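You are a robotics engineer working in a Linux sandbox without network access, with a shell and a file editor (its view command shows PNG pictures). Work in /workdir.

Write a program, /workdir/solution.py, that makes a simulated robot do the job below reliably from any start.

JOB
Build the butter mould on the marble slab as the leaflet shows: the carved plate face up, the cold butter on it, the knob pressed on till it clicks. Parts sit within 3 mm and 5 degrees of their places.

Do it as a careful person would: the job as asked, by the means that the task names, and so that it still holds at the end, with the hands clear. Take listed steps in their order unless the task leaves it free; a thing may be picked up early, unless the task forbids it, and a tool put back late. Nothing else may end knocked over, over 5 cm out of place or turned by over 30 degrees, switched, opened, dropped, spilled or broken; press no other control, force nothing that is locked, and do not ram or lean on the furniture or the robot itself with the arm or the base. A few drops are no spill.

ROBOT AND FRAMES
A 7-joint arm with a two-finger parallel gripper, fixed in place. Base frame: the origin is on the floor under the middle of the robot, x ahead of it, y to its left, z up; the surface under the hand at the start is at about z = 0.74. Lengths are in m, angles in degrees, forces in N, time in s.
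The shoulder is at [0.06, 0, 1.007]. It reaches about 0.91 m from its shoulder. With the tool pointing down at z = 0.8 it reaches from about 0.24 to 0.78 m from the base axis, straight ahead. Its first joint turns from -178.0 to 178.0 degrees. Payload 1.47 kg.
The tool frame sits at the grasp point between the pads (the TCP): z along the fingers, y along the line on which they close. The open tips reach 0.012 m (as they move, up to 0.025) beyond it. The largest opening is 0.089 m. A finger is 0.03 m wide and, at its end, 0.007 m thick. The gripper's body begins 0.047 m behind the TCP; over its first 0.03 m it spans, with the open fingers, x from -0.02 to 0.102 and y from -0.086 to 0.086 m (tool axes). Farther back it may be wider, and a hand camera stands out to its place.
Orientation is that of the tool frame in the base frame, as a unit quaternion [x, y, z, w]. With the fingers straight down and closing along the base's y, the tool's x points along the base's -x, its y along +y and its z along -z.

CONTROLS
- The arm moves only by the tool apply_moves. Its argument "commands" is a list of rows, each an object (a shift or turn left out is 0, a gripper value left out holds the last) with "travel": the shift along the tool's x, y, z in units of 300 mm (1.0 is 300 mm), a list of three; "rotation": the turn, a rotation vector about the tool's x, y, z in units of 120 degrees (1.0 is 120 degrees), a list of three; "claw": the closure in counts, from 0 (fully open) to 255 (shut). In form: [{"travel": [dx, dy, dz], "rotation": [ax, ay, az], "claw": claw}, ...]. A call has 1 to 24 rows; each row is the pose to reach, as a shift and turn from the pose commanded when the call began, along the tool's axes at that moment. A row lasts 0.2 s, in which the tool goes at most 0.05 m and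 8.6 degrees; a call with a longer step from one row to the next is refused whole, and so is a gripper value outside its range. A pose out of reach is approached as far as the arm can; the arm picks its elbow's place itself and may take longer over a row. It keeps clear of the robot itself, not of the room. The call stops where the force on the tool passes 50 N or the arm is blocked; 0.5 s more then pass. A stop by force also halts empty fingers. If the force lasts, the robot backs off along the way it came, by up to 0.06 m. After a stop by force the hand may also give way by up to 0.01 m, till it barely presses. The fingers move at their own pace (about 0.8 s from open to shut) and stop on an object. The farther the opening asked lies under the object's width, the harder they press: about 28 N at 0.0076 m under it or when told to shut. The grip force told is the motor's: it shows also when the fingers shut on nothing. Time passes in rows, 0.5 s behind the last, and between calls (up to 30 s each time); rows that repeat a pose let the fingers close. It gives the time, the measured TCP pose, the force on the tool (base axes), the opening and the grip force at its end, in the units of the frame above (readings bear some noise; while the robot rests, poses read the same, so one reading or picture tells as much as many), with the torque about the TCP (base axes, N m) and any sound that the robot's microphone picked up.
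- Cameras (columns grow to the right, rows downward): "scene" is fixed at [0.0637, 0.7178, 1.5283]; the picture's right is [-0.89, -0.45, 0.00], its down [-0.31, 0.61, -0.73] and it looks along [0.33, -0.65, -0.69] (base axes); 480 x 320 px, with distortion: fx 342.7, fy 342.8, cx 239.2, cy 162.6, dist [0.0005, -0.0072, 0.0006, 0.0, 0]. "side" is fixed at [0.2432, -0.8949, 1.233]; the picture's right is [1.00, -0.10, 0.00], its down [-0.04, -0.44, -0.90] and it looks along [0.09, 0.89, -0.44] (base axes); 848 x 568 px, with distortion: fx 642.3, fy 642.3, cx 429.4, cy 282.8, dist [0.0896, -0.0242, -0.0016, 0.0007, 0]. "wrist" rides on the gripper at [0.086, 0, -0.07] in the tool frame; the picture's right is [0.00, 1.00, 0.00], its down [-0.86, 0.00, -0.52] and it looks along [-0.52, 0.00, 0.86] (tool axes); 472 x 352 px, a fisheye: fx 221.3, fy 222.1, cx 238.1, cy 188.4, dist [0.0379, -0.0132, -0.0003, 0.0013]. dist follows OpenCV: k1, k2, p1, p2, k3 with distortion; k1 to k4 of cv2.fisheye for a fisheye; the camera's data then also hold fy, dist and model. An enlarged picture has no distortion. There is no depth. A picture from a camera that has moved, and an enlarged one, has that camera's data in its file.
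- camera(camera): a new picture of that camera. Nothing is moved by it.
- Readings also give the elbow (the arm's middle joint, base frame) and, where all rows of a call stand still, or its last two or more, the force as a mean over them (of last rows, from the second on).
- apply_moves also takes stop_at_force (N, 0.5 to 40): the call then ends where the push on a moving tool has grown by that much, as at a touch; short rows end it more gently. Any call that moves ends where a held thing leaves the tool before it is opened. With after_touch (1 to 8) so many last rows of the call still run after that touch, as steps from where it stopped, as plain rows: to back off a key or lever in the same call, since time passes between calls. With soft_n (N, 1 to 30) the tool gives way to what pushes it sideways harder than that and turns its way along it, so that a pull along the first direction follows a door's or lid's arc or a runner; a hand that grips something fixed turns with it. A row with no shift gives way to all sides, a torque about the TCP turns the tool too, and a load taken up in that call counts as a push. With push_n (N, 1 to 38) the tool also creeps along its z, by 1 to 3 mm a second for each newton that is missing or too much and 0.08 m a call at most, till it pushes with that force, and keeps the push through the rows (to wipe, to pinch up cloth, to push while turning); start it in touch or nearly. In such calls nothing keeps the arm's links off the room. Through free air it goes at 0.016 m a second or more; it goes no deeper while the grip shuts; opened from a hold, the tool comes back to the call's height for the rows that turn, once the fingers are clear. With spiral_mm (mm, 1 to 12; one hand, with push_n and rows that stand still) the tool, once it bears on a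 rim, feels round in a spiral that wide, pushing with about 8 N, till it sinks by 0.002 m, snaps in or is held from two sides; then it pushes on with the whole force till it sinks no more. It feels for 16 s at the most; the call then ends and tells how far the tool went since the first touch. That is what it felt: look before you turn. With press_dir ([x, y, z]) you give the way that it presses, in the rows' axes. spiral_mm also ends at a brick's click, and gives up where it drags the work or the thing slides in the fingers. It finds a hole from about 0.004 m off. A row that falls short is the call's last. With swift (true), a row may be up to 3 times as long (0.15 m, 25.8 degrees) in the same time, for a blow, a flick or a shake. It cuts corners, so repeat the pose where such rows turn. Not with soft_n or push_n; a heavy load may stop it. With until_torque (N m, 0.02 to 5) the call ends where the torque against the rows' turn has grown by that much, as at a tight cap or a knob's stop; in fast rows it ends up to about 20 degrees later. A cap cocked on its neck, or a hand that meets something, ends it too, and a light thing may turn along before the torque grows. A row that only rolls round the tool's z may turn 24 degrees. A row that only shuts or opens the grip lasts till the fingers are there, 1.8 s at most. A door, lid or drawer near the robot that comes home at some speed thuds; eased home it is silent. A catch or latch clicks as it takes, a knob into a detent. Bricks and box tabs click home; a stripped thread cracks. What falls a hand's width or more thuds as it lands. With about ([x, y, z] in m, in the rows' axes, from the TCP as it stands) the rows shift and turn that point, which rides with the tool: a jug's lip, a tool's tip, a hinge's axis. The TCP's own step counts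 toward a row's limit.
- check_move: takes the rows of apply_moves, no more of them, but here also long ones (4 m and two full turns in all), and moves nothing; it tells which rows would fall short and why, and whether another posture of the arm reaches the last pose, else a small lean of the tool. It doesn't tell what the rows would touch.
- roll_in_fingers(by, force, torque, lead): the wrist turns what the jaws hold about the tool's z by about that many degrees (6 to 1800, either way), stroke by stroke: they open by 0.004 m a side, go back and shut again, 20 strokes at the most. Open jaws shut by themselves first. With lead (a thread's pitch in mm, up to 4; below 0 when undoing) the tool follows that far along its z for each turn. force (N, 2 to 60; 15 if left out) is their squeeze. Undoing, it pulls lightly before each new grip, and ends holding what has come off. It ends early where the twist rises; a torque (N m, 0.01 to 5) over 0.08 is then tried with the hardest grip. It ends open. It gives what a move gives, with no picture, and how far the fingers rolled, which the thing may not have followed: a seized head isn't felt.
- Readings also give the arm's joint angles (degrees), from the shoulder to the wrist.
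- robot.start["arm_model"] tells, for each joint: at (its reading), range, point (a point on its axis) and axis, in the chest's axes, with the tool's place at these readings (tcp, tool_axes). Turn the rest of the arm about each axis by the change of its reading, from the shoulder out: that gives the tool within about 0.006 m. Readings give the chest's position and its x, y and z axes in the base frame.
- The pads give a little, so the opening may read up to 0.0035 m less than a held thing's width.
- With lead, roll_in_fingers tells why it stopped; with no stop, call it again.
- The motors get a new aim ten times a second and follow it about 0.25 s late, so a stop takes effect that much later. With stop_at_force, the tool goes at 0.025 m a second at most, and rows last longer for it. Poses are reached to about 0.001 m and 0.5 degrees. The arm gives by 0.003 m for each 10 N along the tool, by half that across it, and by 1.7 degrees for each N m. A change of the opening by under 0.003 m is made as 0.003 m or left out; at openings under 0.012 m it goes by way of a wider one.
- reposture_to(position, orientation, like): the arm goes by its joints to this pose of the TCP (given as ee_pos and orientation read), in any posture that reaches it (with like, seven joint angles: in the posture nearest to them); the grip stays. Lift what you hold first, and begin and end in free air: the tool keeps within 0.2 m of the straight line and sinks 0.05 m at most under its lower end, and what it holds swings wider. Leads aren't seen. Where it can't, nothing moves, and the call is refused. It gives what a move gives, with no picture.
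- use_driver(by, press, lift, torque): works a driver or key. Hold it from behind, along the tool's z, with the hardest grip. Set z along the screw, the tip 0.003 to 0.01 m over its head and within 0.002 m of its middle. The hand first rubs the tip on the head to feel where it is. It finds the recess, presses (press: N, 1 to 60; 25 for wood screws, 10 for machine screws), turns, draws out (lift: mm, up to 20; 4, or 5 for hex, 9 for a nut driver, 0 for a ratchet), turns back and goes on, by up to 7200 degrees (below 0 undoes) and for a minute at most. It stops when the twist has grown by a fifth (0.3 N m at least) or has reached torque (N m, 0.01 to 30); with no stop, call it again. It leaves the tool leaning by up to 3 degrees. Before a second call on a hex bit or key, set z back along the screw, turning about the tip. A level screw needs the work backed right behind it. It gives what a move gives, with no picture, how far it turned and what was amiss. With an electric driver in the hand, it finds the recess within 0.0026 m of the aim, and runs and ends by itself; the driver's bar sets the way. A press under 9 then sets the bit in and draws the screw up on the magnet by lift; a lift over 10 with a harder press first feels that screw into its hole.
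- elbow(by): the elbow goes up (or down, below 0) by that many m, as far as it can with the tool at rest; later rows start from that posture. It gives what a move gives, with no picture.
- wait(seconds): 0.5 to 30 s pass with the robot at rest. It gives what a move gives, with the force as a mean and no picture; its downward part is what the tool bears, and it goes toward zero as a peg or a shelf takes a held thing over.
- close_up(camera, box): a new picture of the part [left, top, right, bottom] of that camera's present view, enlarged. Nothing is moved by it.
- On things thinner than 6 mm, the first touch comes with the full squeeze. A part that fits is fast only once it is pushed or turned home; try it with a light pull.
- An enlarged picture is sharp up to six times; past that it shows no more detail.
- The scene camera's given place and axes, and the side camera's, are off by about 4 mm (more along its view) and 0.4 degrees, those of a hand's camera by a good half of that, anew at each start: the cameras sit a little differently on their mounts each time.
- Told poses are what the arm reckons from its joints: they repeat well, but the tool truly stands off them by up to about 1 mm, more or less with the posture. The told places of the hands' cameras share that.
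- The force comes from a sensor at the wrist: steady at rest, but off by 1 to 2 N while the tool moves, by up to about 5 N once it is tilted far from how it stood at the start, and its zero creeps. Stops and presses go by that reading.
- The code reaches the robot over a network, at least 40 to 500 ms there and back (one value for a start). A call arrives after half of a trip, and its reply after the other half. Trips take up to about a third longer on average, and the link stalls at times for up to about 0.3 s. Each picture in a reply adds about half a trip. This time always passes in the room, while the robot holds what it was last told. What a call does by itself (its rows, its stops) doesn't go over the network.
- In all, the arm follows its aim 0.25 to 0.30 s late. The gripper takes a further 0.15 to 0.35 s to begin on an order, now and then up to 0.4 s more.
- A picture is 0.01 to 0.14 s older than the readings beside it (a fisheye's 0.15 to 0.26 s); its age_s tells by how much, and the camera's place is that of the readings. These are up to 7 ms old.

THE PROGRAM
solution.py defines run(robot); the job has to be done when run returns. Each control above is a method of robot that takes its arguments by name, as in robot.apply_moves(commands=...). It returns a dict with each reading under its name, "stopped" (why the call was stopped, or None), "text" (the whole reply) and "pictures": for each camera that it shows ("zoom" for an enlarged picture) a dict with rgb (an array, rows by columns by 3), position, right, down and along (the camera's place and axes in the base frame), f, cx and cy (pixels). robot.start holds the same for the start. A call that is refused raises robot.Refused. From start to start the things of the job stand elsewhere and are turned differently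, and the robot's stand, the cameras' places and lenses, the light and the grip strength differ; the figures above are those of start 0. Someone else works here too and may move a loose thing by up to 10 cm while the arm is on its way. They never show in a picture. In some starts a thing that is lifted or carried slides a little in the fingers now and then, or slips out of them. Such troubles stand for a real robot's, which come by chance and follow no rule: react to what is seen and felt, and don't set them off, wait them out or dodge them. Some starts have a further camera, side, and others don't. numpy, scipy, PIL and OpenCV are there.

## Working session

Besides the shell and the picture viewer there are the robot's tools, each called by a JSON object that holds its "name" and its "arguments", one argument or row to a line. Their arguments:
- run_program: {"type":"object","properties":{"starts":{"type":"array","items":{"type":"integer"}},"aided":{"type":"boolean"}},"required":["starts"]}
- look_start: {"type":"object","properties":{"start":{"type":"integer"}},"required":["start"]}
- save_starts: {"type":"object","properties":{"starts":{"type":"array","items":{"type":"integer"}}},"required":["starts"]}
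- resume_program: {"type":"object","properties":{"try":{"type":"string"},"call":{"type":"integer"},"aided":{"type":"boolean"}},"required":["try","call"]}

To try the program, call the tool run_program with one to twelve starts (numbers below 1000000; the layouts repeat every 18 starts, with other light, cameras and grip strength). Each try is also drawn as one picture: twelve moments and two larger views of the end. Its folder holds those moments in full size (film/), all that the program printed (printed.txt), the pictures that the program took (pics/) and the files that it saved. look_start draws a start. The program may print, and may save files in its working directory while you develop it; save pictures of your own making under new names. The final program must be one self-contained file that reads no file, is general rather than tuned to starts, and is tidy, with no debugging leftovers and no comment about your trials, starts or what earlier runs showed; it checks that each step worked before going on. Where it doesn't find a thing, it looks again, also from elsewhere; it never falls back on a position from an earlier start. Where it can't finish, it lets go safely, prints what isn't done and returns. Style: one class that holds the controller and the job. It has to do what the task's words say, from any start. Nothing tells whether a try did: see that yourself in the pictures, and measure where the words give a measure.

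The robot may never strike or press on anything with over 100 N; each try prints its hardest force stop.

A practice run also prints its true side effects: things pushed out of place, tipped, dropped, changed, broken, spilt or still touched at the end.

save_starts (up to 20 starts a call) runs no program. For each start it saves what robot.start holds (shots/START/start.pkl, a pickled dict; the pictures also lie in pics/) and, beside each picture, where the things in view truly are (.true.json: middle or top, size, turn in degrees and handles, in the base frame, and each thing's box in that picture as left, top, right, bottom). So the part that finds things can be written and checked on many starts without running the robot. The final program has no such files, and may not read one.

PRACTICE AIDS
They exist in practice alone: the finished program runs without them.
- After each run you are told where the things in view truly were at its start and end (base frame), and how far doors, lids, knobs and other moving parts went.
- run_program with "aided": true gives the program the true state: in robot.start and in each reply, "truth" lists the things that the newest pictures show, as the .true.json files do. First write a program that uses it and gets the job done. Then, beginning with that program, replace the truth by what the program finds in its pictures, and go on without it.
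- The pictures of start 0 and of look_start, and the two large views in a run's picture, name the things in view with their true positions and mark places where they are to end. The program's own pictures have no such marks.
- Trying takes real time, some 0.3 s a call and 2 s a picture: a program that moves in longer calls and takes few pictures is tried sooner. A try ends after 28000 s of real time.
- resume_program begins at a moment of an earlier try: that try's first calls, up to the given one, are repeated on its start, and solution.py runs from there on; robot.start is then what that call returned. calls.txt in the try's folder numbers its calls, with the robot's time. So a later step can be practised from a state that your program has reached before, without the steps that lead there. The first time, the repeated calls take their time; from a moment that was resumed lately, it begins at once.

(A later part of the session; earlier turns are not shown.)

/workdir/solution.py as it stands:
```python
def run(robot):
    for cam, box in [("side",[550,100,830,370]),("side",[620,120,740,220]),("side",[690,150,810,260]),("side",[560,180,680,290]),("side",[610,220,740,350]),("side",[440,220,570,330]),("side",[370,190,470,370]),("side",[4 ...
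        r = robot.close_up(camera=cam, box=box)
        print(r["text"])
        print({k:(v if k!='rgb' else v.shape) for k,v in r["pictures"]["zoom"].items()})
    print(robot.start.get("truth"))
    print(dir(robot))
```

View /workdir/v/leaf.png

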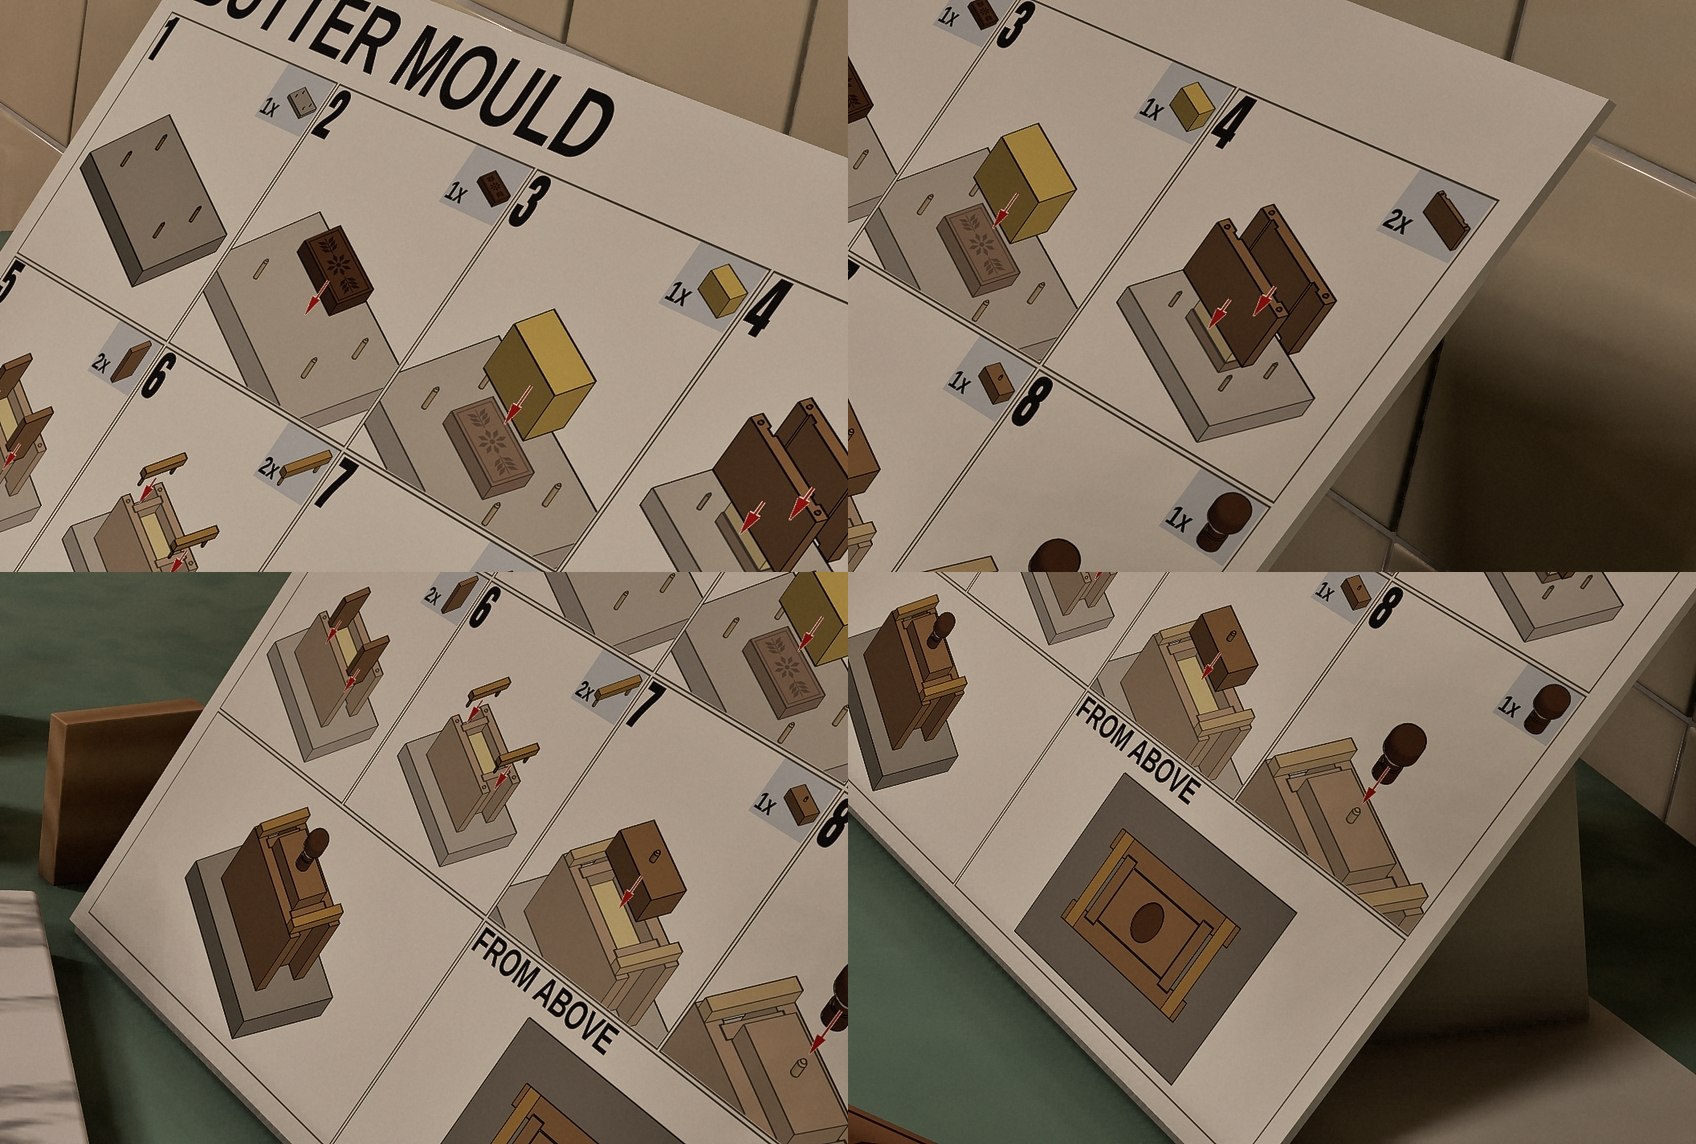

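View /workdir/v/wrist0.png

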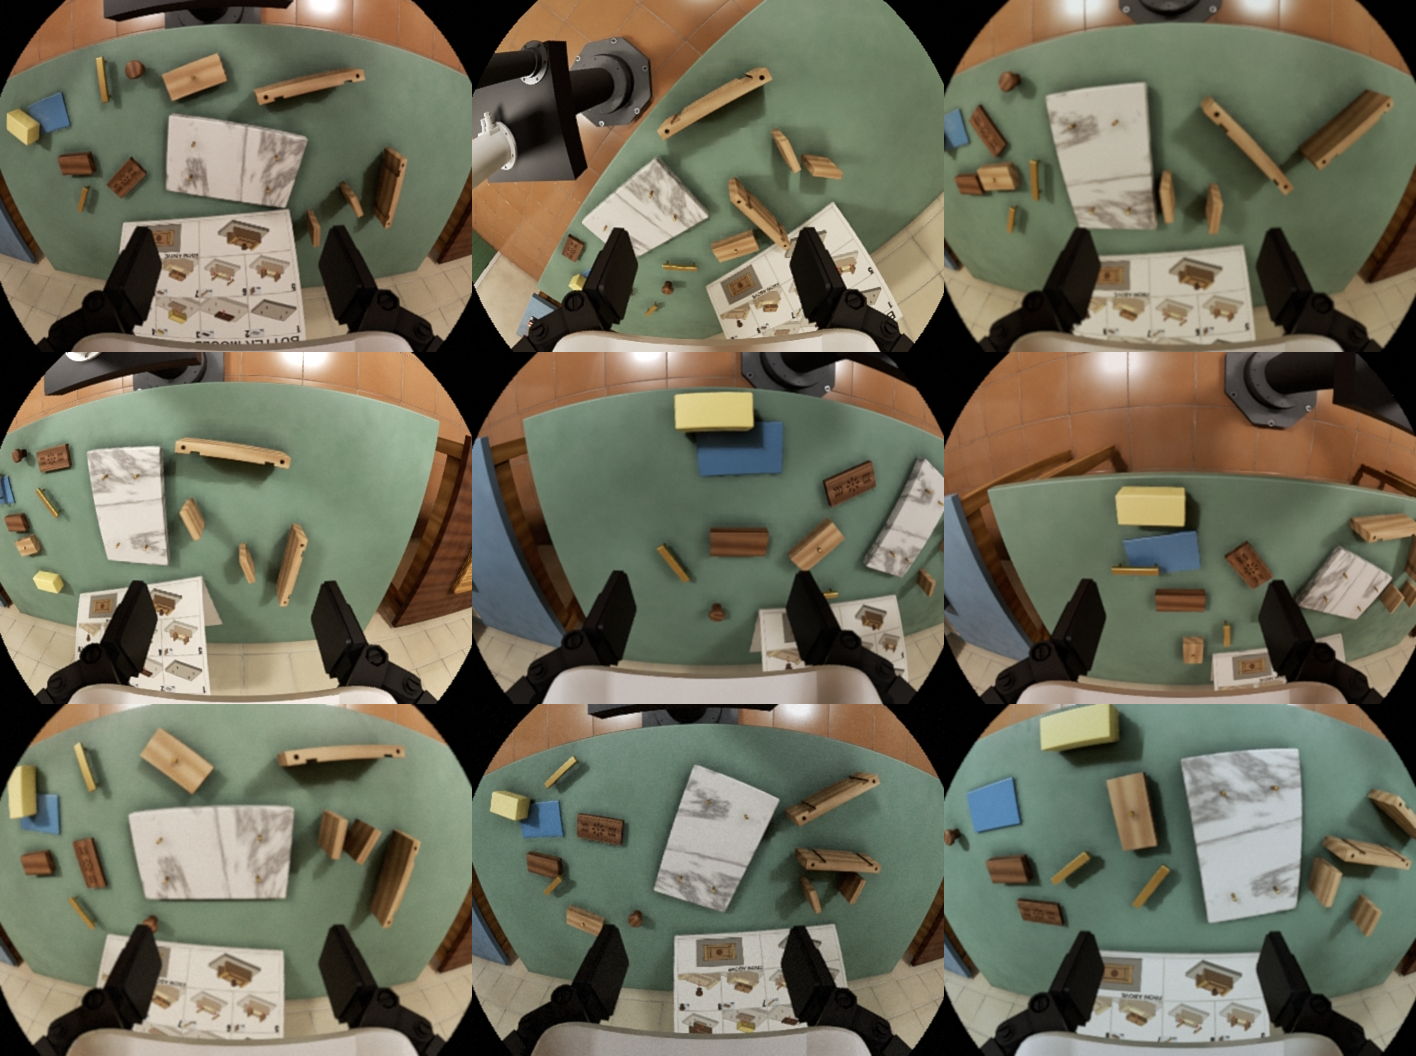

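View /workdir/v/wrist1.png

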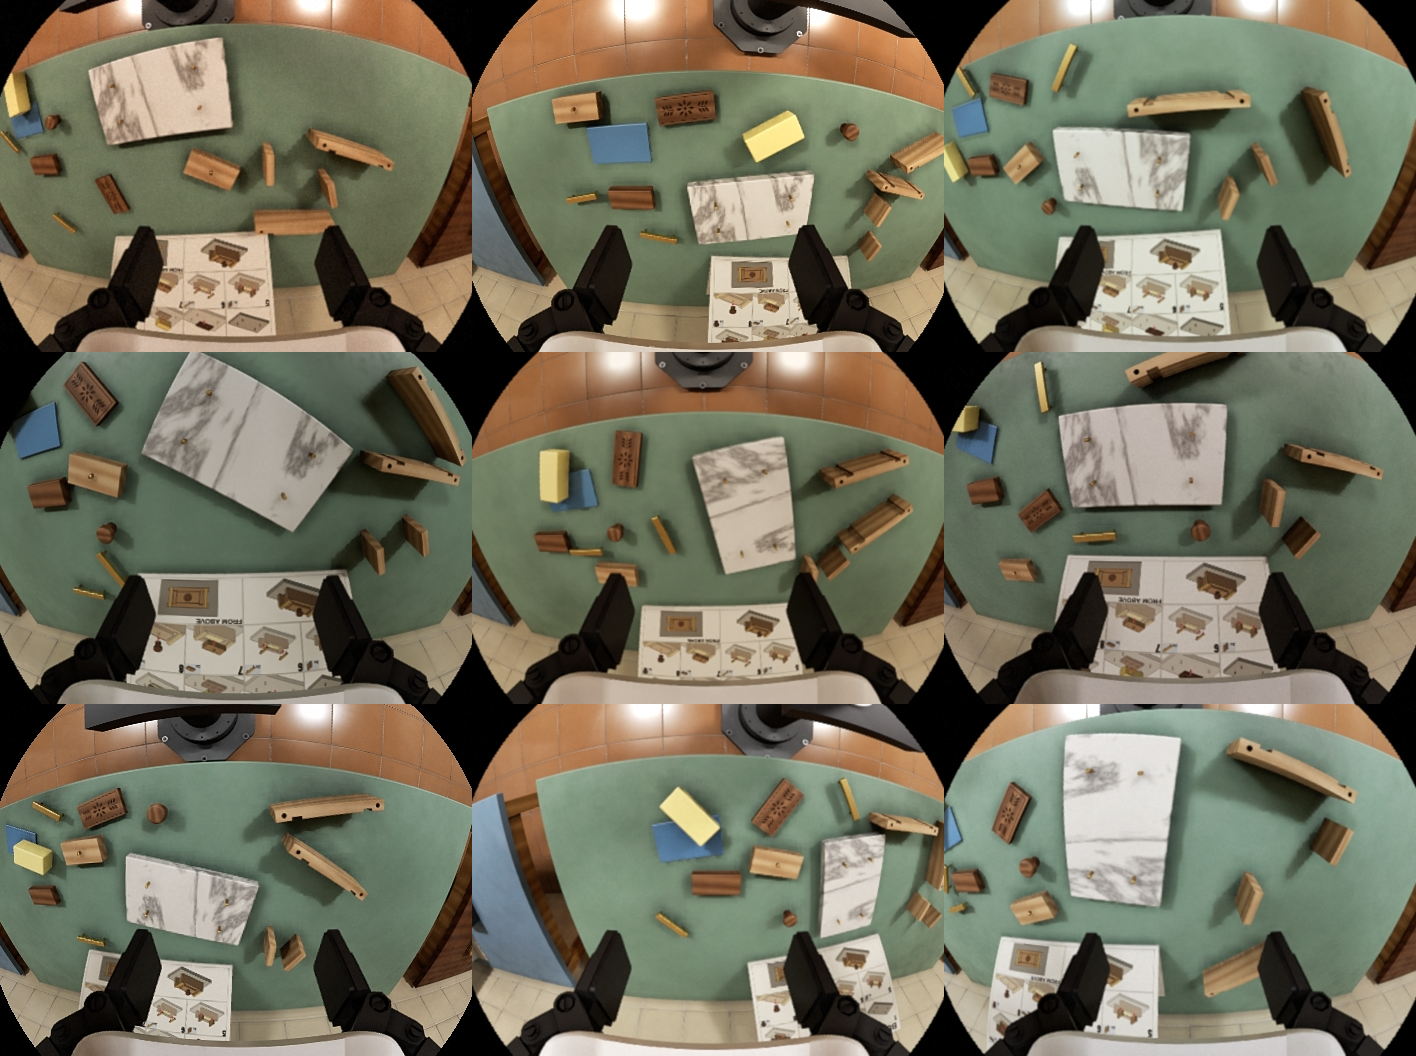

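View /workdir/v/scene0.png

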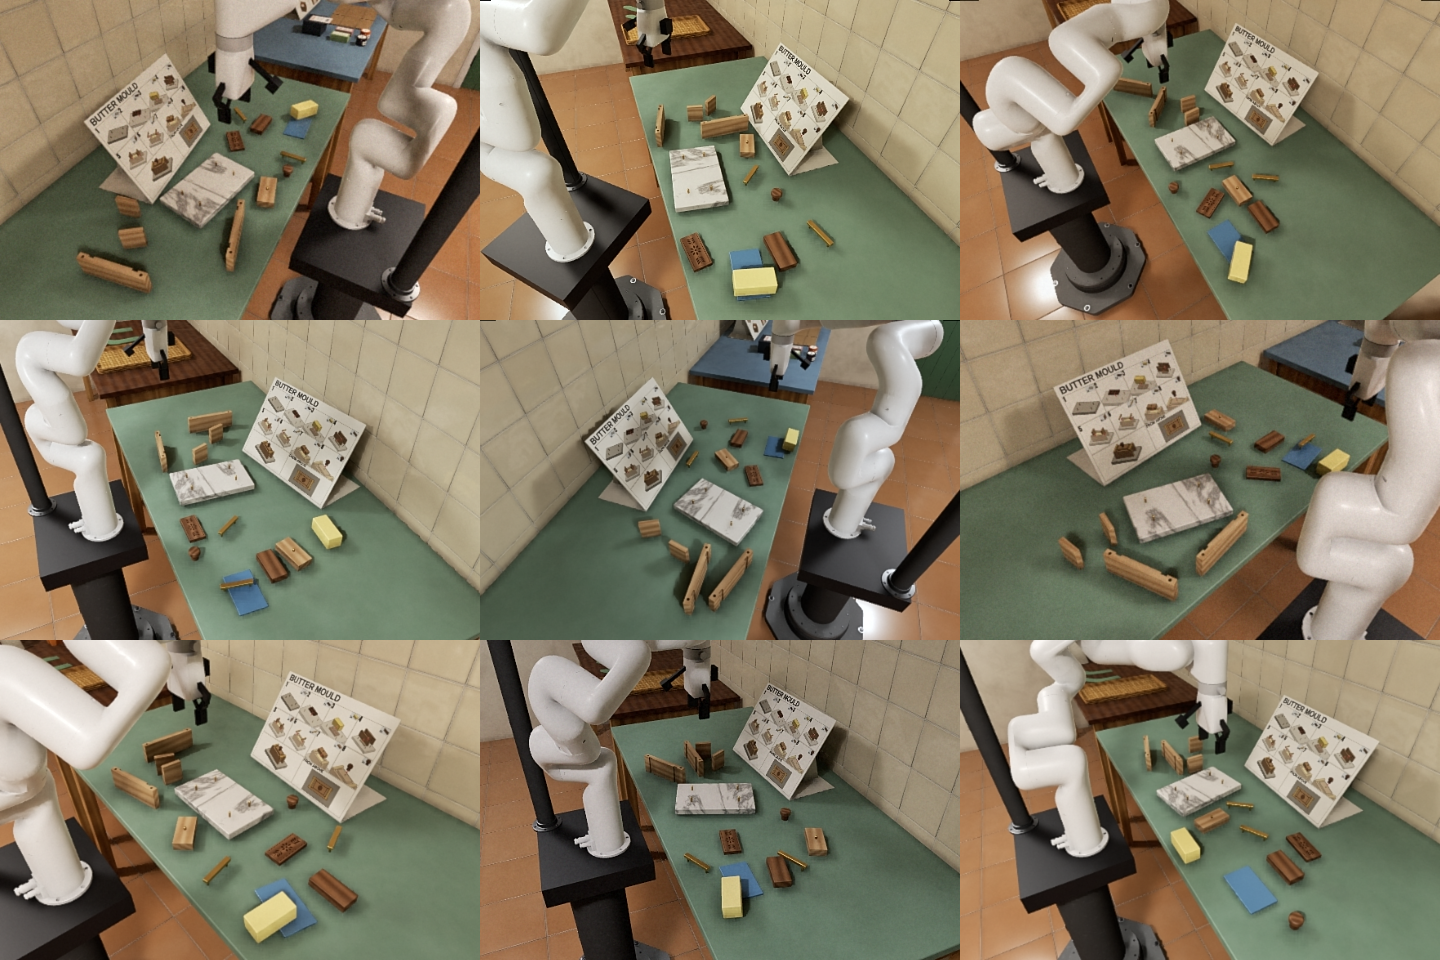

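```bash
cd /workdir; python3 - <<'EOF'
import json,pickle,numpy as np
short={'marble slab':'slab','grooved side':'side','end board':'end','brass staple':'stap','carved plate':'plate','cold butter':'butt','pressing block':'blk','wooden knob':'knob','leaflet':'leaf'}
sizes={}
for i in range(18):
    d=pickle.load(open(f'shots/{i}/start.pkl','rb'))
    T={}
    for c in ('scene','side','wrist'):
        for t in json.load(open(f'shots/{i}/pics/000_{c}.true.json'))['things']:
            T[(t['name'],tuple(t['centre']))]=t
            sizes.setdefault(t['name'],set()).add(tuple(t['size']))
    print(i,d['ee_pos'],d['orientation'],d['joint angles'],d['chest position'],len(T))
    print('   ',' | '.join(f"{short[t['name']]} {t['centre'][0]*1000:.0f},{t['centre'][1]*1000:.0f},{t['centre'][2]*1000:.0f} {t['yaw']:.0f}"+(f" T{t['tilt']}" if t['tilt'] else '') for k,t in sorted(T.items())))
print(sizes)
EOF
```

```text
0 [0.3723, 0.1218, 1.0819] [0.0, 1.0, 0.0, -0.001] [69.5, -35.8, -34.2, 123.3, -19.2, 87.7, -138.6] [0.0, -0.0001, 1.007] 12
    stap 287,-132,752 -89 | stap 555,-271,752 -127 | plate 505,-132,746 128 | butt 342,-404,765 58 T5 | end 543,372,773 -54 | end 624,295,773 -79 | side 311,238,773 108 | side 519,470,773 9 | leaf 708,40,873 -84 | slab 471,110,761 80 | blk 304,46,756 -73 | knob 279,-60,757 -127
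1 [0.0427, 0.5167, 1.0496] [0.0, 1.0, 0.0, 0.0] [91.5, 7.4, 0.4, 94.4, -0.1, 78.2, -88.1] [0.0001, 0.0001, 1.0069] 11
    stap 410,435,752 176 | stap 661,308,752 57 | plate 382,118,746 142 | butt 553,98,767 -150 | end 89,644,773 -58 | end 118,720,773 -6 | side 9,518,773 -60 | side 231,617,773 -137 | slab 253,358,761 126 | blk 340,573,756 114 | knob 512,388,757 -157
2 [0.4603, 0.0482, 1.0099] [0.0, 1.0, 0.0, 0.0] [90.3, -45.0, -63.0, 121.8, -39.3, 84.3, -139.3] [-0.0, 0.0002, 1.0068] 12
    stap 551,-228,752 72 | stap 654,-346,752 -125 | plate 445,-333,746 30 | butt 411,-550,766 46 T6 | end 575,29,773 -85 | end 599,105,773 -93 | side 439,324,773 134 | side 486,152,773 48 | leaf 846,-10,873 -83 | slab 529,-78,761 1 | blk 544,-338,756 -89 | knob 363,-231,757 168
3 [0.3648, 0.285, 1.0841] [-0.001, 1.0, 0.0, 0.0] [41.5, -11.9, 1.4, 110.3, 0.3, 81.5, -137.2] [0.0001, 0.0001, 1.0072] 11
    stap 343,-388,756 -105 T5 | stap 411,-171,752 -59 | plate 310,-125,746 89 | butt 669,-318,761 86 | end 458,203,773 -70 | end 563,309,773 -70 | side 332,280,773 81 | side 577,403,773 175 | slab 446,60,761 176 | blk 538,-347,756 101 | knob 278,-237,757 69
4 [0.3935, -0.3598, 1.0056] [0.0, 1.0, 0.0, 0.0] [-46.3, 2.7, -0.9, 107.4, 0.0, 69.8, 132.8] [-0.0, 0.0001, 1.007] 13Traceback (most recent call last):
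  File "<stdin>", line 12, in <module>
  File "<stdin>", line 12, in <genexpr>
KeyError: 'butter tile'
```

```bash
cd /workdir; python3 - <<'EOF'
import json,pickle,numpy as np
short={'marble slab':'slab','grooved side':'side','end board':'end','brass staple':'stap','carved plate':'plate','cold butter':'butt','pressing block':'blk','wooden knob':'knob','leaflet':'leaf'}
sizes={}
for i in range(18):
    d=pickle.load(open(f'shots/{i}/start.pkl','rb'))
    T={}
    for c in ('scene','side','wrist'):
        for t in json.load(open(f'shots/{i}/pics/000_{c}.true.json'))['things']:
            T[(t['name'],tuple(t['centre']))]=t
            sizes.setdefault(t['name'],set()).add(tuple(t['size']))
    if i<4: continue
    print(i,d['ee_pos'],d['joint angles'],len(T))
    print('   ',' | '.join(f"{short.get(t['name'],t['name'])} {t['centre'][0]*1000:.0f},{t['centre'][1]*1000:.0f},{t['centre'][2]*1000:.0f} {t['yaw']:.0f}"+(f" T{t['tilt']}" if t['tilt'] else '') for k,t in sorted(T.items())))
print(sizes)
for i in range(18):
    d=pickle.load(open(f'shots/{i}/start.pkl','rb'))
    w=d['pictures']['wrist']; s=d['pictures']['scene']
    print(i,w['f'],w['cx'],w['cy'],np.round(w['position']-d['ee_pos'],4),w['along'],s['position'],s['f'])
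EOF
```

```text
4 [0.3935, -0.3598, 1.0056] [-46.3, 2.7, -0.9, 107.4, 0.0, 69.8, 132.8] 13
    stap 552,-426,752 -61 | stap 642,-114,752 -3 | butter tile 352,-315,743 -86 | plate 393,-115,746 -62 | butt 300,-355,765 92 T9 | end 510,297,773 -102 | end 630,251,773 -61 | side 338,326,773 -107 | side 426,353,773 -86 | slab 463,92,761 -16 | blk 517,-160,756 -40 | staple rest 510,-310,751 -90 | knob 687,-345,757 109
5 [0.3141, -0.4072, 0.998] [-56.7, 0.9, -1.3, 110.8, 0.0, 68.4, 121.9] 13
    stap 473,-490,756 -175 T5 | stap 676,-298,752 99 | butter tile 452,-441,743 -81 | plate 477,-278,746 41 | butt 351,-453,761 88 | end 589,299,773 -83 | end 591,194,773 -101 | side 367,14,773 97 | side 431,216,773 20 | slab 550,2,761 -111 | blk 756,-376,756 -178 | staple rest 560,-410,751 -90 | knob 607,-202,757 -143
6 [0.461, 0.0423, 1.0253] [89.6, -44.8, -61.8, 119.6, -38.4, 86.5, -140.4] 12
    stap 344,-207,752 105 | stap 637,-311,752 113 | plate 525,-252,746 -178 | butt 350,-380,766 173 T6 | end 467,187,773 -93 | end 475,240,773 -111 | side 342,189,773 103 | side 547,339,773 180 | leaf 825,-74,873 -95 | slab 514,-4,761 90 | blk 360,-48,756 -131 | knob 660,-140,757 -30
7 [0.3802, 0.0942, 1.0814] [65.1, -36.5, -34.4, 123.8, -19.6, 87.7, -143.1] 11
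    stap 269,-189,752 27 | stap 514,-279,756 -147 T10 | plate 394,-125,746 -104 | butt 305,-349,766 68 T8 | end 505,412,773 -101 | end 529,313,773 -60 | side 321,317,773 -57 | side 447,363,773 -90 | slab 434,100,761 -20 | blk 626,-223,756 67 | knob 606,-75,757 177
8 [0.4614, -0.0352, 0.9876] [81.4, 61.8, -115.6, 122.8, 52.8, 93.8, 130.7] 14
    stap 510,-214,752 -149 | stap 545,-84,752 -127 | butter tile 390,-370,743 -90 | plate 610,-321,746 -95 | butt 305,-169,761 -90 | end 523,200,773 -89 | end 600,348,773 -88 | side 392,374,773 -107 | side 466,295,773 -91 | leaf 807,-71,873 -91 | slab 472,66,761 -169 | blk 429,-102,756 8 | staple rest 510,-360,751 -90 | knob 422,-505,757 174
9 [0.4248, 0.2382, 1.0814] [38.1, -8.4, -4.6, 107.2, -0.7, 81.2, -146.3] 11
    stap 430,-380,752 -47 | stap 698,-274,752 136 | plate 603,-66,746 -165 | butt 315,-285,765 -175 T4 | end 514,295,773 -86 | end 568,427,773 -68 | side 480,465,773 77 | side 658,367,773 89 | slab 381,91,761 -84 | blk 537,185,756 -114 | knob 403,-175,757 -177
10 [0.3879, -0.2394, 1.0686] [-38.8, -14.2, 2.3, 115.1, 0.5, 79.1, 143.2] 13
    stap 556,-534,752 10 | stap 666,-362,752 -13 | butter tile 440,-420,743 -90 | plate 375,-282,746 -84 | butt 421,-127,761 121 | end 585,179,773 -103 | end 718,221,773 -100 | side 419,275,773 116 | side 515,219,773 -99 | slab 591,-147,761 -84 | blk 357,-492,756 -91 | staple rest 560,-410,751 -90 | knob 401,34,757 165
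11 [0.4354, 0.0872, 1.0593] [87.5, -39.5, -54.2, 118.3, -31.1, 87.8, -138.1] 11
    stap 303,-380,752 121 | stap 334,-112,752 57 | plate 347,-261,746 70 | butt 487,-533,761 14 | end 512,239,773 -60 | end 586,177,773 -104 | side 404,99,773 -85 | side 444,367,773 -143 | slab 535,-33,761 85 | blk 514,-263,756 -61 | knob 621,-220,757 -105
12 [0.456, 0.0965, 0.9975] [92.5, -37.6, -63.7, 123.3, -34.0, 77.9, -137.6] 13
    stap 627,-151,752 -66 | stap 700,-246,752 -8 | plate 307,-126,746 -144 | butt 270,-331,764 -63 T7 | end 539,435,773 -56 | end 575,341,773 -63 | side 328,400,773 -127 | side 415,380,773 -90 | leaf 737,109,873 -89 | slab 409,113,761 -120 | blk 437,-130,756 -110 | staple rest 460,-260,751 -90 | knob 543,-133,757 -57
13 [0.4566, 0.0264, 1.0674] [83.5, -40.1, -57.2, 114.6, -32.8, 89.9, -146.4] 12
    stap 591,-65,752 110 | stap 632,-259,752 1 | butter tile 492,-271,743 -87 | plate 437,-126,746 168 | butt 447,-282,767 -12 T6 | end 653,308,773 -127 | end 683,253,773 -84 | side 430,325,773 -68 | side 550,393,773 -52 | slab 544,106,761 -166 | blk 701,-198,756 86 | knob 582,-169,757 -141
14 [0.4582, 0.0646, 1.0283] [91.9, -43.3, -61.4, 119.3, -37.3, 86.1, -138.2] 12
    stap 295,-158,752 96 | stap 571,-100,752 4 | plate 521,-220,746 -64 | butt 291,-382,767 -108 | end 497,212,773 -90 | end 564,285,773 -122 | side 281,81,773 111 | side 415,326,773 -93 | leaf 723,29,873 -90 | slab 430,0,761 -90 | blk 668,-344,756 -88 | knob 558,97,757 57
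15 [0.3628, 0.1478, 1.0522] [64.7, -33.0, -29.4, 128.6, -15.8, 81.3, -138.1] 11
    stap 302,-243,752 150 | stap 646,-243,752 172 | plate 323,-108,746 -79 | butt 396,-327,766 -116 T6 | end 625,219,773 -93 | end 648,274,773 -122 | side 323,291,773 101 | side 434,310,773 60 | slab 525,43,761 76 | blk 400,-170,756 -89 | knob 340,14,757 45
16 [0.3761, -0.273, 1.0837] [-35.6, -11.9, -4.6, 110.3, -0.9, 81.5, 140.0] 13
    stap 318,-4,752 -56 | stap 617,-360,752 136 | butter tile 418,-315,743 -82 | plate 353,-147,746 -33 | butt 368,-307,766 -135 T6 | end 563,335,773 -100 | end 603,435,773 -124 | side 341,158,773 -87 | side 402,350,773 -169 | slab 520,62,761 -167 | blk 461,-140,756 -97 | staple rest 510,-260,751 -90 | knob 598,-87,757 -7
17 [0.442, 0.1325, 0.9953] [94.9, -35.5, -62.2, 124.5, -31.9, 76.3, -133.7] 12
    stap 499,-444,752 -126 | stap 583,-455,752 11 | plate 388,-164,746 137 | butt 344,-422,767 149 T6 | end 435,368,773 -108 | end 540,239,773 -100 | side 339,285,773 -103 | side 716,259,773 125 | leaf 773,-124,873 -89 | slab 426,35,761 -8 | blk 580,-171,756 -76 | knob 483,-136,757 126
{'marble slab': {(0.26, 0.16, 0.042)}, 'grooved side': {(0.182, 0.018, 0.066)}, 'end board': {(0.014, 0.06, 0.066)}, 'brass staple': {(0.014, 0.088, 0.025)}, 'carved plate': {(0.102, 0.05, 0.012)}, 'cold butter': {(0.099, 0.047, 0.042)}, 'pressing block': {(0.102, 0.05, 0.033)}, 'wooden knob': {(0.034, 0.034, 0.034)}, 'leaflet': {(0.42, 0.193, 0.265)}, 'butter tile': {(0.13, 0.08, 0.006)}, 'staple rest': {(0.1, 0.048, 0.022)}}
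0 221.3 238.1 188.4 [-0.0855  0.0011  0.0707] [ 0.5166 -0.0009 -0.8562] [0.0637 0.7178 1.5283] 342.7
1 221.3 238.1 188.4 [-0.0856 -0.0009  0.0706] [ 5.183e-01  5.000e-04 -8.551e-01] [ 0.6371 -0.2636  1.4842] 316.9
2 221.3 238.1 188.4 [-0.0853 -0.0005  0.0704] [ 0.5167 -0.0021 -0.8562] [ 0.1479 -0.7804  1.613 ] 310.9
3 221.3 238.1 188.4 [-0.0861  0.0006  0.0706] [ 5.177e-01  2.000e-04 -8.556e-01] [ 0.0489 -1.0424  1.6898] 431.9
4 221.3 238.1 188.4 [-0.0868  0.0003  0.0702] [ 0.5175 -0.0033 -0.8556] [0.2318 0.7196 1.5536] 309.0
5 221.3 238.1 188.4 [-0.0845 -0.0006  0.0703] [ 0.518   0.0018 -0.8554] [-0.0103  0.4609  1.5325] 387.7
6 221.3 238.1 188.4 [-0.0847 -0.0007  0.0705] [ 5.179e-01  2.000e-04 -8.554e-01] [ 0.0183 -0.6842  1.4135] 372.5
7 221.3 238.1 188.4 [-0.0859 -0.0016  0.0703] [ 0.5171  0.0026 -0.8559] [-0.0083 -1.0427  1.555 ] 431.9
8 221.3 238.1 188.4 [-0.0857  0.0006  0.0703] [ 0.5168  0.0009 -0.8561] [ 0.0344 -0.7827  1.4251] 329.3
9 221.3 238.1 188.4 [-0.0843 -0.0002  0.0707] [ 0.5166  0.     -0.8562] [ 0.3005 -0.7249  1.4873] 300.6
10 221.3 238.1 188.4 [-0.085   0.0005  0.0704] [ 5.166e-01  8.000e-04 -8.562e-01] [0.324  0.5248 1.6226] 271.7
11 221.3 238.1 188.4 [-0.0861 -0.0011  0.0702] [ 5.193e-01  5.000e-04 -8.546e-01] [0.0531 0.6874 1.4468] 322.5
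12 221.3 238.1 188.4 [-0.0857 -0.0007  0.0705] [ 0.5167 -0.     -0.8562] [ 0.1152 -0.705   1.4814] 360.9
13 221.3 238.1 188.4 [-0.0865 -0.0008  0.0706] [ 0.5177  0.0014 -0.8555] [0.35   0.7494 1.5487] 326.0
14 221.3 238.1 188.4 [-0.0864  0.0008  0.0706] [ 0.5178 -0.0023 -0.8555] [-0.1111 -1.02    1.64  ] 431.9
15 221.3 238.1 188.4 [-0.0865  0.0003  0.0705] [ 5.167e-01 -2.000e-04 -8.562e-01] [0.1595 1.0341 1.5464] 431.9
16 221.3 238.1 188.4 [-0.0855 -0.0011  0.0704] [ 0.5174  0.0009 -0.8558] [-0.0622  0.4574  1.6015] 370.0
17 221.3 238.1 188.4 [-0.0865 -0.0005  0.0702] [ 0.5171 -0.001  -0.856 ] [ 0.8262 -0.6265  1.583 ] 301.4
```

```bash
cd /workdir; python3 - <<'EOF'
import pickle,numpy as np
for i in (0,1,5,10):
    d=pickle.load(open(f'shots/{i}/start.pkl','rb'))
    print(i,d['chest position'],d['chest axes'],d['arm_model']['point'][:2],d['arm_model']['range'])
EOF
cat > base.py <<'EOF'
import numpy as np, pickle, time
from scipy.spatial.transform import Rotation as Rot
def down(yaw, tilt=0.0):
    c,s=np.cos(np.radians(yaw)),np.sin(np.radians(yaw))
    R=np.array([[c,s,0],[s,-c,0],[0,0,-1.]])
    return R@Rot.from_euler('y',tilt,degrees=True).as_matrix()
class Base:
    def __init__(s,robot):
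        s.r=robot; s.last=robot.start; s.log=[]; s.claw=0
    def note(s,tag,res):
        s.last=res if 'ee_pos' in res else s.last
        s.log.append((tag,{k:v for k,v in res.items()}, {k:v for k,v in s.last.items() if k!='pictures'}))
        return res
    @property
    def p(s): return np.array(s.last['ee_pos'])
    @property
    def R(s): return Rot.from_quat(s.last['orientation']).as_matrix()
    def goto(s,p,R=None,claw=None,step=0.045,hold=0,**kw):
        p=np.array(p,float); R=s.R if R is None else R
        for _ in range(5):
            d=s.R.T@(p-s.p); w=Rot.from_matrix(s.R.T@R).as_rotvec(degrees=True)
            n=int(max(1,np.ceil(np.linalg.norm(d)/step),np.ceil(np.linalg.norm(w)/8)))
            rows=[]
            for i in range(1,min(n,24)+1):
                row=dict(travel=list(d*i/n/.3),rotation=list(w*i/n/120))
                if claw is not None: row['claw']=claw
                rows.append(row)
            rows+= [rows[-1]]*min(hold,24-len(rows))
            res=s.note('move',s.r.apply_moves(commands=rows,**kw))
            if n<=24 or res['stopped']: break
        return res
    def grip(s,c):
        return s.note('grip',s.r.apply_moves(commands=[dict(claw=c)]))
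    def zoom(s,box,cam='wrist',tag='zoom'):
        return s.note(tag,s.r.close_up(camera=cam,box=[int(b) for b in box]))['pictures']['zoom']
    def save(s):
        pickle.dump(s.log,open('log.pkl','wb'))
    def brief(s,tag=''):
        l=s.last
        print(tag,l['t'],l['ee_pos'],l['orientation'],'F',l['contact_force'],'w',l['width'],l['finger_force'],l['joint angles'],l['stopped'])
EOF
cat base.py > solution.py; cat >> solution.py <<'EOF'
def run(robot):
    b=Base(robot)
    try:
        t=time.time()
        r=b.goto([0.40,0.12,1.08],down(180)); print(r['text']); print(list(r['pictures'].keys()), time.time()-t)
        t=time.time()
        r=b.note('rep',robot.reposture_to(position=[0.40,-0.05,1.0],orientation=list(Rot.from_matrix(down(90)).as_quat()),like=[-8,0,0,100,0,80,-98])); print(r['text'],time.time()-t)
        r=b.goto([0.41,-0.20,0.90],down(90)); b.brief('a')
        r=b.goto([0.41,-0.20,0.90],down(0)); b.brief('b')
        r=b.goto([0.41,-0.22,0.80],down(0)); b.brief('c')
        for c in (0,60,110,160,200,225,255):
            b.grip(c); b.brief('grip %d'%c)
            r=b.goto([0.41,-0.22,0.775],down(0))
            r=b.goto([0.41,-0.22,0.745],down(0),step=0.002,stop_at_force=3); b.brief(' touch')
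            if c==0: print(r['text'])
            r=b.note('w',robot.wait(seconds=0.5)); b.brief(' wait')
            b.goto([0.41,-0.22,0.79],down(0)); b.brief(' up')
        r=robot.camera(camera='wrist'); print(r['text'], r.keys())
    finally:
        b.save()
EOF
```

```text
0 [0.0, -0.0001, 1.007] [[1.0, 0.0004, 0.0], [-0.0004, 1.0, 0.0], [0.0, 0.0, 1.0]] [[0.06, 0.0, 0.0], [0.06, 0.0, 0.0]] [[-175.0, 175.0], [-116.0, 118.0], [-175.0, 175.0], [-3.0, 181.0], [-175.0, 175.0], [-95.0, 178.0], [-175.0, 175.0]]
1 [0.0001, 0.0001, 1.0069] [[1.0, 0.0, 0.0], [0.0, 1.0, 0.0], [0.0, 0.0, 1.0]] [[0.06, 0.0, 0.0], [0.06, 0.0, 0.0]] [[-175.0, 175.0], [-116.0, 118.0], [-175.0, 175.0], [-3.0, 181.0], [-175.0, 175.0], [-95.0, 178.0], [-175.0, 175.0]]
5 [-0.0, -0.0001, 1.0069] [[1.0, 0.0004, 0.0], [-0.0004, 1.0, 0.0], [0.0, 0.0, 1.0]] [[0.06, 0.0, 0.0], [0.06, 0.0, 0.0]] [[-175.0, 175.0], [-116.0, 118.0], [-175.0, 175.0], [-3.0, 181.0], [-175.0, 175.0], [-95.0, 178.0], [-175.0, 175.0]]
10 [0.0, 0.0001, 1.007] [[1.0, 0.0004, 0.0], [-0.0004, 1.0, 0.0], [0.0, 0.0, 1.0]] [[0.06, 0.0, 0.0], [0.06, 0.0, 0.0]] [[-175.0, 175.0], [-116.0, 118.0], [-175.0, 175.0], [-3.0, 181.0], [-175.0, 175.0], [-95.0, 178.0], [-175.0, 175.0]]
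```

{"name": "run_program", "arguments": {
  "starts": [0]
}}

```text
start 0: the program ran to its end; ended at 54 s after 41 calls; force stops 0; side effects: none; picture: runs/003_start0/film.png
truly, at the start (base frame, m): marble slab middle [0.471, 0.11, 0.761], turned 80.0 degrees; grooved side middle [0.311, 0.238, 0.773], turned 108.0 degrees; end board middle [0.624, 0.295, 0.773], turned -79.0 degrees; brass staple middle [0.555, -0.271, 0.752], turned -127.0 degrees; grooved side middle [0.519, 0.47, 0.773], turned 9.0 degrees; end board middle [0.543, 0.372, 0.773], turned -54.0 degrees; brass staple middle [0.287, -0.132, 0.752], turned -89.0 degrees; carved plate middle [0.505, -0.132, 0.746], turned 128.0 degrees; cold butter middle [0.342, -0.404, 0.765], turned 58.0 degrees; pressing block middle [0.304, 0.046, 0.756], turned -73.0 degrees; wooden knob middle [0.279, -0.06, 0.757], turned -127.0 degrees; leaflet middle [0.708, 0.04, 0.873], turned -84.0 degrees
truly, at the end (base frame, m): marble slab middle [0.471, 0.11, 0.761], turned 80.0 degrees; grooved side middle [0.311, 0.238, 0.773], turned 108.0 degrees; end board middle [0.624, 0.295, 0.773], turned -79.0 degrees; brass staple middle [0.555, -0.271, 0.752], turned -127.0 degrees; grooved side middle [0.519, 0.47, 0.773], turned 9.0 degrees; end board middle [0.543, 0.372, 0.773], turned -54.0 degrees; brass staple middle [0.287, -0.132, 0.752], turned -89.0 degrees; carved plate middle [0.505, -0.132, 0.746], turned 128.0 degrees; cold butter middle [0.342, -0.404, 0.765], turned 58.0 degrees; pressing block middle [0.304, 0.046, 0.756], turned -73.0 degrees; wooden knob middle [0.279, -0.06, 0.757], turned -127.0 degrees; staple rest middle [0.46, -0.26, 0.751], turned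 -90.0 degrees; butter tile middle [0.335, -0.319, 0.743], turned -86.0 degrees; leaflet middle [0.708, 0.04, 0.873], turned -84.0 degrees
4101, -0.2193, 0.765] [1.0, 0.001, -0.002, 0.0] F [-0.1, 0.3, 0.1] w 0.0328 0.2 [8.4, 16.1, -38.3, 140.1, 20.6, 29.0, -47.2] None
 up 35.2 [0.4095, -0.2204, 0.7895] [1.0, -0.003, 0.004, 0.002] F [-0.5, 0.3, 0.1] w 0.0328 0.1 [11.1, 11.1, -42.1, 140.7, 14.4, 31.4, -42.5] None
grip 200 36.5 [0.4098, -0.2208, 0.7899] [1.0, -0.003, 0.004, 0.002] F [0.0, 0.1, -0.1] w 0.0188 0.1 [11.0, 11.1, -42.1, 140.6, 14.3, 31.5, -42.4] None
 touch 39.3 [0.4101, -0.22, 0.7655] [1.0, -0.001, -0.001, 0.001] F [0.0, -0.1, 0.7] w 0.0188 0.1 [8.3, 16.0, -38.3, 140.1, 20.4, 28.8, -46.9] stopped in row 7: the force on the tool changed by as much as was asked; the commanded pose now lies on the row's line, as far along as the tool got
 wait 40.4 [0.4101, -0.22, 0.7655] [1.0, -0.001, -0.001, 0.001] F [0.0, -0.2, 0.1] w 0.0188 0.1 [8.3, 16.0, -38.3, 140.1, 20.4, 28.8, -46.8] None
 up 41.3 [0.4104, -0.2188, 0.7895] [1.0, 0.0, 0.003, -0.001] F [0.0, 0.7, -0.2] w 0.0188 0.0 [10.7, 11.1, -41.7, 140.5, 14.5, 31.8, -42.8] None
grip 225 42.5 [0.4104, -0.2192, 0.7895] [1.0, 0.0, 0.002, -0.001] F [0.1, 0.2, -0.2] w 0.01 0.0 [10.7, 11.2, -41.7, 140.4, 14.5, 31.9, -42.8] None
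 touch 45.4 [0.4103, -0.2203, 0.7649] [1.0, 0.0, -0.002, 0.001] F [-0.2, 0.2, 0.6] w 0.01 0.0 [8.0, 16.0, -38.0, 140.0, 20.2, 28.9, -46.8] stopped in row 7: the force on the tool changed by as much as was asked; the commanded pose now lies on the row's line, as far along as the tool got
 wait 46.5 [0.4103, -0.2203, 0.7649] [1.0, 0.0, -0.002, 0.001] F [-0.2, 0.0, 0.4] w 0.01 0.1 [8.0, 16.0, -38.0, 140.0, 20.2, 28.9, -46.8] None
 up 47.3 [0.4095, -0.22, 0.79] [1.0, 0.0, 0.003, -0.001] F [-0.1, -0.1, -0.1] w 0.01 0.1 [10.4, 10.9, -41.5, 140.6, 14.2, 31.8, -42.8] None
grip 255 48.6 [0.4096, -0.2203, 0.7902] [1.0, 0.0, 0.003, -0.001] F [-0.1, 0.2, -0.1] w 0.0 22.7 [10.3, 10.9, -41.5, 140.5, 14.2, 31.8, -42.8] None
 touch 51.6 [0.41, -0.2196, 0.7644] [1.0, 0.0, -0.001, 0.001] F [-0.1, 0.2, 0.6] w 0.0 22.4 [7.8, 16.0, -37.7, 140.2, 20.2, 28.6, -46.8] stopped in row 7: the force on the tool changed by as much as was asked; the commanded pose now lies on the row's line, as far along as the tool got
 wait 52.7 [0.41, -0.2196, 0.7644] [1.0, 0.0, -0.001, 0.001] F [0.1, 0.1, 0.2] w 0.0 22.9 [7.8, 16.0, -37.7, 140.2, 20.2, 28.6, -46.8] None
 up 53.5 [0.4092, -0.2201, 0.7901] [1.0, 0.0, 0.002, -0.001] F [0.0, 0.3, -0.2] w 0.0 22.1 [10.1, 10.8, -41.4, 140.6, 14.0, 31.9, -42.7] None
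taken dict_keys(['stopped', 'text', 'taken', 'pictures'])
```

```bash
cd /workdir; ls runs/003_start0 runs/003_start0/pics; head -45 runs/003_start0/printed.txt | cut -c1-170
```

```text
runs/003_start0:
calls.txt
film
film.png
log.pkl
pics
printed.txt
solution.py

runs/003_start0/pics:
000_scene.json
000_scene.png
000_side.json
000_side.png
000_wrist.json
000_wrist.png
049_wrist.json
049_wrist.png
t: 0.8
ee_pos: [0.4004, 0.1195, 1.08]
orientation: [0.0, 1.0, 0.0, -0.002]
contact_force: [-0.5, 0.2, 0.3]
wrist_torque: [-0.03, -0.07, 0.0]
width: 0.0888
finger_force: 0.0
joint angles: [70.6, -31.2, -38.4, 119.8, -18.7, 85.9, -142.1]
elbow: [0.0519, -0.1211, 1.2789]
joints allow a turn about the tool's z of: [340.0, -90.0]
chest position: [-0.0001, -0.0001, 1.007]
chest axes: [[1.0, 0.0, 0.0], [0.0, 1.0, 0.0], [0.0, 0.0, 1.0]]
[] 1.348416805267334
t: 2.8
ee_pos: [0.4002, -0.0501, 1.0002]
orientation: [0.707, 0.707, 0.0, -0.001]
contact_force: [-0.1, 0.1, 0.3]
wrist_torque: [-0.02, -0.01, 0.01]
width: 0.0888
finger_force: 0.2
joint angles: [27.1, -30.1, -29.7, 135.6, -15.0, 71.9, -84.4]
elbow: [-0.0239, -0.0721, 1.283]
chest position: [0.0, -0.0001, 1.007]
chest axes: [[1.0, -0.0001, 0.0], [0.0001, 1.0, 0.0], [0.0, 0.0, 1.0]] 2.2130444049835205
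a 4.4 [0.4096, -0.2002, 0.8996] [0.708, 0.706, -0.001, -0.002] F [0.2, 0.0, -0.1] w 0.0888 0.1 [25.3, -12.7, -53.7, 136.6, -13.0, 51.9, -109.4] None
b 7.4 [0.4103, -0.2, 0.9007] [1.0, 0.001, 0.003, 0.002] F [0.1, -0.2, 0.2] w 0.0888 0.1 [11.8, -10.3, -40.7, 137.1, -8.8, 50.8, -23.0] None
c 8.6 [0.4105, -0.2198, 0.7996] [1.0, -0.001, -0.002, 0.0] F [-0.2, 0.0, 0.0] w 0.0888 0.0 [10.4, 9.2, -41.8, 140.0, 10.9, 33.7, -40.0] None
grip 0 9.4 [0.4103, -0.2195, 0.7994] [1.0, -0.001, 0.0, 0.001] F [-0.1, 0.1, 0.2] w 0.0888 0.2 [10.5, 9.0, -41.8, 140.3, 10.8, 33.4, -39.9] None
 touch 13.6 [0.41, -0.2189, 0.7523] [1.0, 0.003, 0.0, 0.0] F [0.1, 0.0, 0.7] w 0.0888 0.1 [7.5, 18.4, -36.8, 140.1, 24.5, 27.1, -50.2] stopped in row 14: the force on the
t: 13.6
ee_pos: [0.41, -0.2189, 0.7523]
orientation: [1.0, 0.003, 0.0, 0.0]
contact_force: [0.1, 0.0, 0.7]
wrist_torque: [0.05, 0.01, 0.0]
width: 0.0888
finger_force: 0.1
joint angles: [7.5, 18.4, -36.8, 140.1, 24.5, 27.1, -50.2]
elbow: [0.1948, -0.0141, 1.272]
joints allow a turn about the tool's z of: [250.0, -140.0]
chest position: [0.0, -0.0001, 1.007]
chest axes: [[1.0, 0.0, 0.0], [0.0, 1.0, 0.0], [0.0, 0.0, 1.0]]
stopped in row 14: the force on the tool changed by as much as was asked; the commanded pose now lies on the row's line, as far along as the tool got
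 wait 14.7 [0.4099, -0.2189, 0.7523] [1.0, 0.003, 0.0, 0.001] F [-0.1, 0.2, 0.2] w 0.0888 0.0 [7.6, 18.4, -36.8, 140.1, 24.4, 27.1, -50.2] None
 up 15.5 [0.4091, -0.2208, 0.7892] [1.0, -0.002, -0.001, -0.003] F [0.3, 0.0, 0.0] w 0.0888 0.1 [11.6, 11.6, -42.9, 140.0, 15.2, 32.6, -43.4] None
grip 60 17.0 [0.409, -0.2212, 0.7893] [1.0, -0.002, -0.002, -0.003] F [0.0, 0.0, 0.1] w 0.068 0.1 [11.5, 11.7, -42.9, 139.9, 15.2, 32.7, -43.4] None
```

```bash
cd /workdir; grep -E "^ wait|^grip" runs/003_start0/printed.txt | cut -c1-120
```

```text
grip 0 9.4 [0.4103, -0.2195, 0.7994] [1.0, -0.001, 0.0, 0.001] F [-0.1, 0.1, 0.2] w 0.0888 0.2 [10.5, 9.0, -41.8, 140.3,
 wait 14.7 [0.4099, -0.2189, 0.7523] [1.0, 0.003, 0.0, 0.001] F [-0.1, 0.2, 0.2] w 0.0888 0.0 [7.6, 18.4, -36.8, 140.1, 
grip 60 17.0 [0.409, -0.2212, 0.7893] [1.0, -0.002, -0.002, -0.003] F [0.0, 0.0, 0.1] w 0.068 0.1 [11.5, 11.7, -42.9, 13
 wait 21.7 [0.4105, -0.2199, 0.7593] [1.0, 0.002, 0.0, 0.001] F [-0.1, 0.0, 0.0] w 0.068 0.0 [8.0, 17.2, -37.7, 140.0, 2
grip 110 23.7 [0.4096, -0.2202, 0.7894] [1.0, -0.002, 0.003, -0.001] F [-0.1, -0.1, 0.1] w 0.0508 0.0 [11.3, 11.3, -42.5
 wait 28.1 [0.4106, -0.2196, 0.7628] [1.0, 0.003, -0.001, 0.001] F [0.2, -0.4, 0.4] w 0.0508 0.0 [8.3, 16.5, -38.1, 140.
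grip 160 30.3 [0.4095, -0.2205, 0.7901] [1.0, -0.003, 0.001, -0.003] F [0.0, 0.0, 0.1] w 0.0328 0.1 [11.1, 11.3, -42.3, 
 wait 34.4 [0.4101, -0.2193, 0.765] [1.0, 0.001, -0.002, 0.0] F [-0.1, 0.3, 0.1] w 0.0328 0.2 [8.4, 16.1, -38.3, 140.1, 
grip 200 36.5 [0.4098, -0.2208, 0.7899] [1.0, -0.003, 0.004, 0.002] F [0.0, 0.1, -0.1] w 0.0188 0.1 [11.0, 11.1, -42.1, 
 wait 40.4 [0.4101, -0.22, 0.7655] [1.0, -0.001, -0.001, 0.001] F [0.0, -0.2, 0.1] w 0.0188 0.1 [8.3, 16.0, -38.3, 140.1
grip 225 42.5 [0.4104, -0.2192, 0.7895] [1.0, 0.0, 0.002, -0.001] F [0.1, 0.2, -0.2] w 0.01 0.0 [10.7, 11.2, -41.7, 140.
 wait 46.5 [0.4103, -0.2203, 0.7649] [1.0, 0.0, -0.002, 0.001] F [-0.2, 0.0, 0.4] w 0.01 0.1 [8.0, 16.0, -38.0, 140.0, 2
grip 255 48.6 [0.4096, -0.2203, 0.7902] [1.0, 0.0, 0.003, -0.001] F [-0.1, 0.2, -0.1] w 0.0 22.7 [10.3, 10.9, -41.5, 140
 wait 52.7 [0.41, -0.2196, 0.7644] [1.0, 0.0, -0.001, 0.001] F [0.1, 0.1, 0.2] w 0.0 22.9 [7.8, 16.0, -37.7, 140.2, 20.2
```

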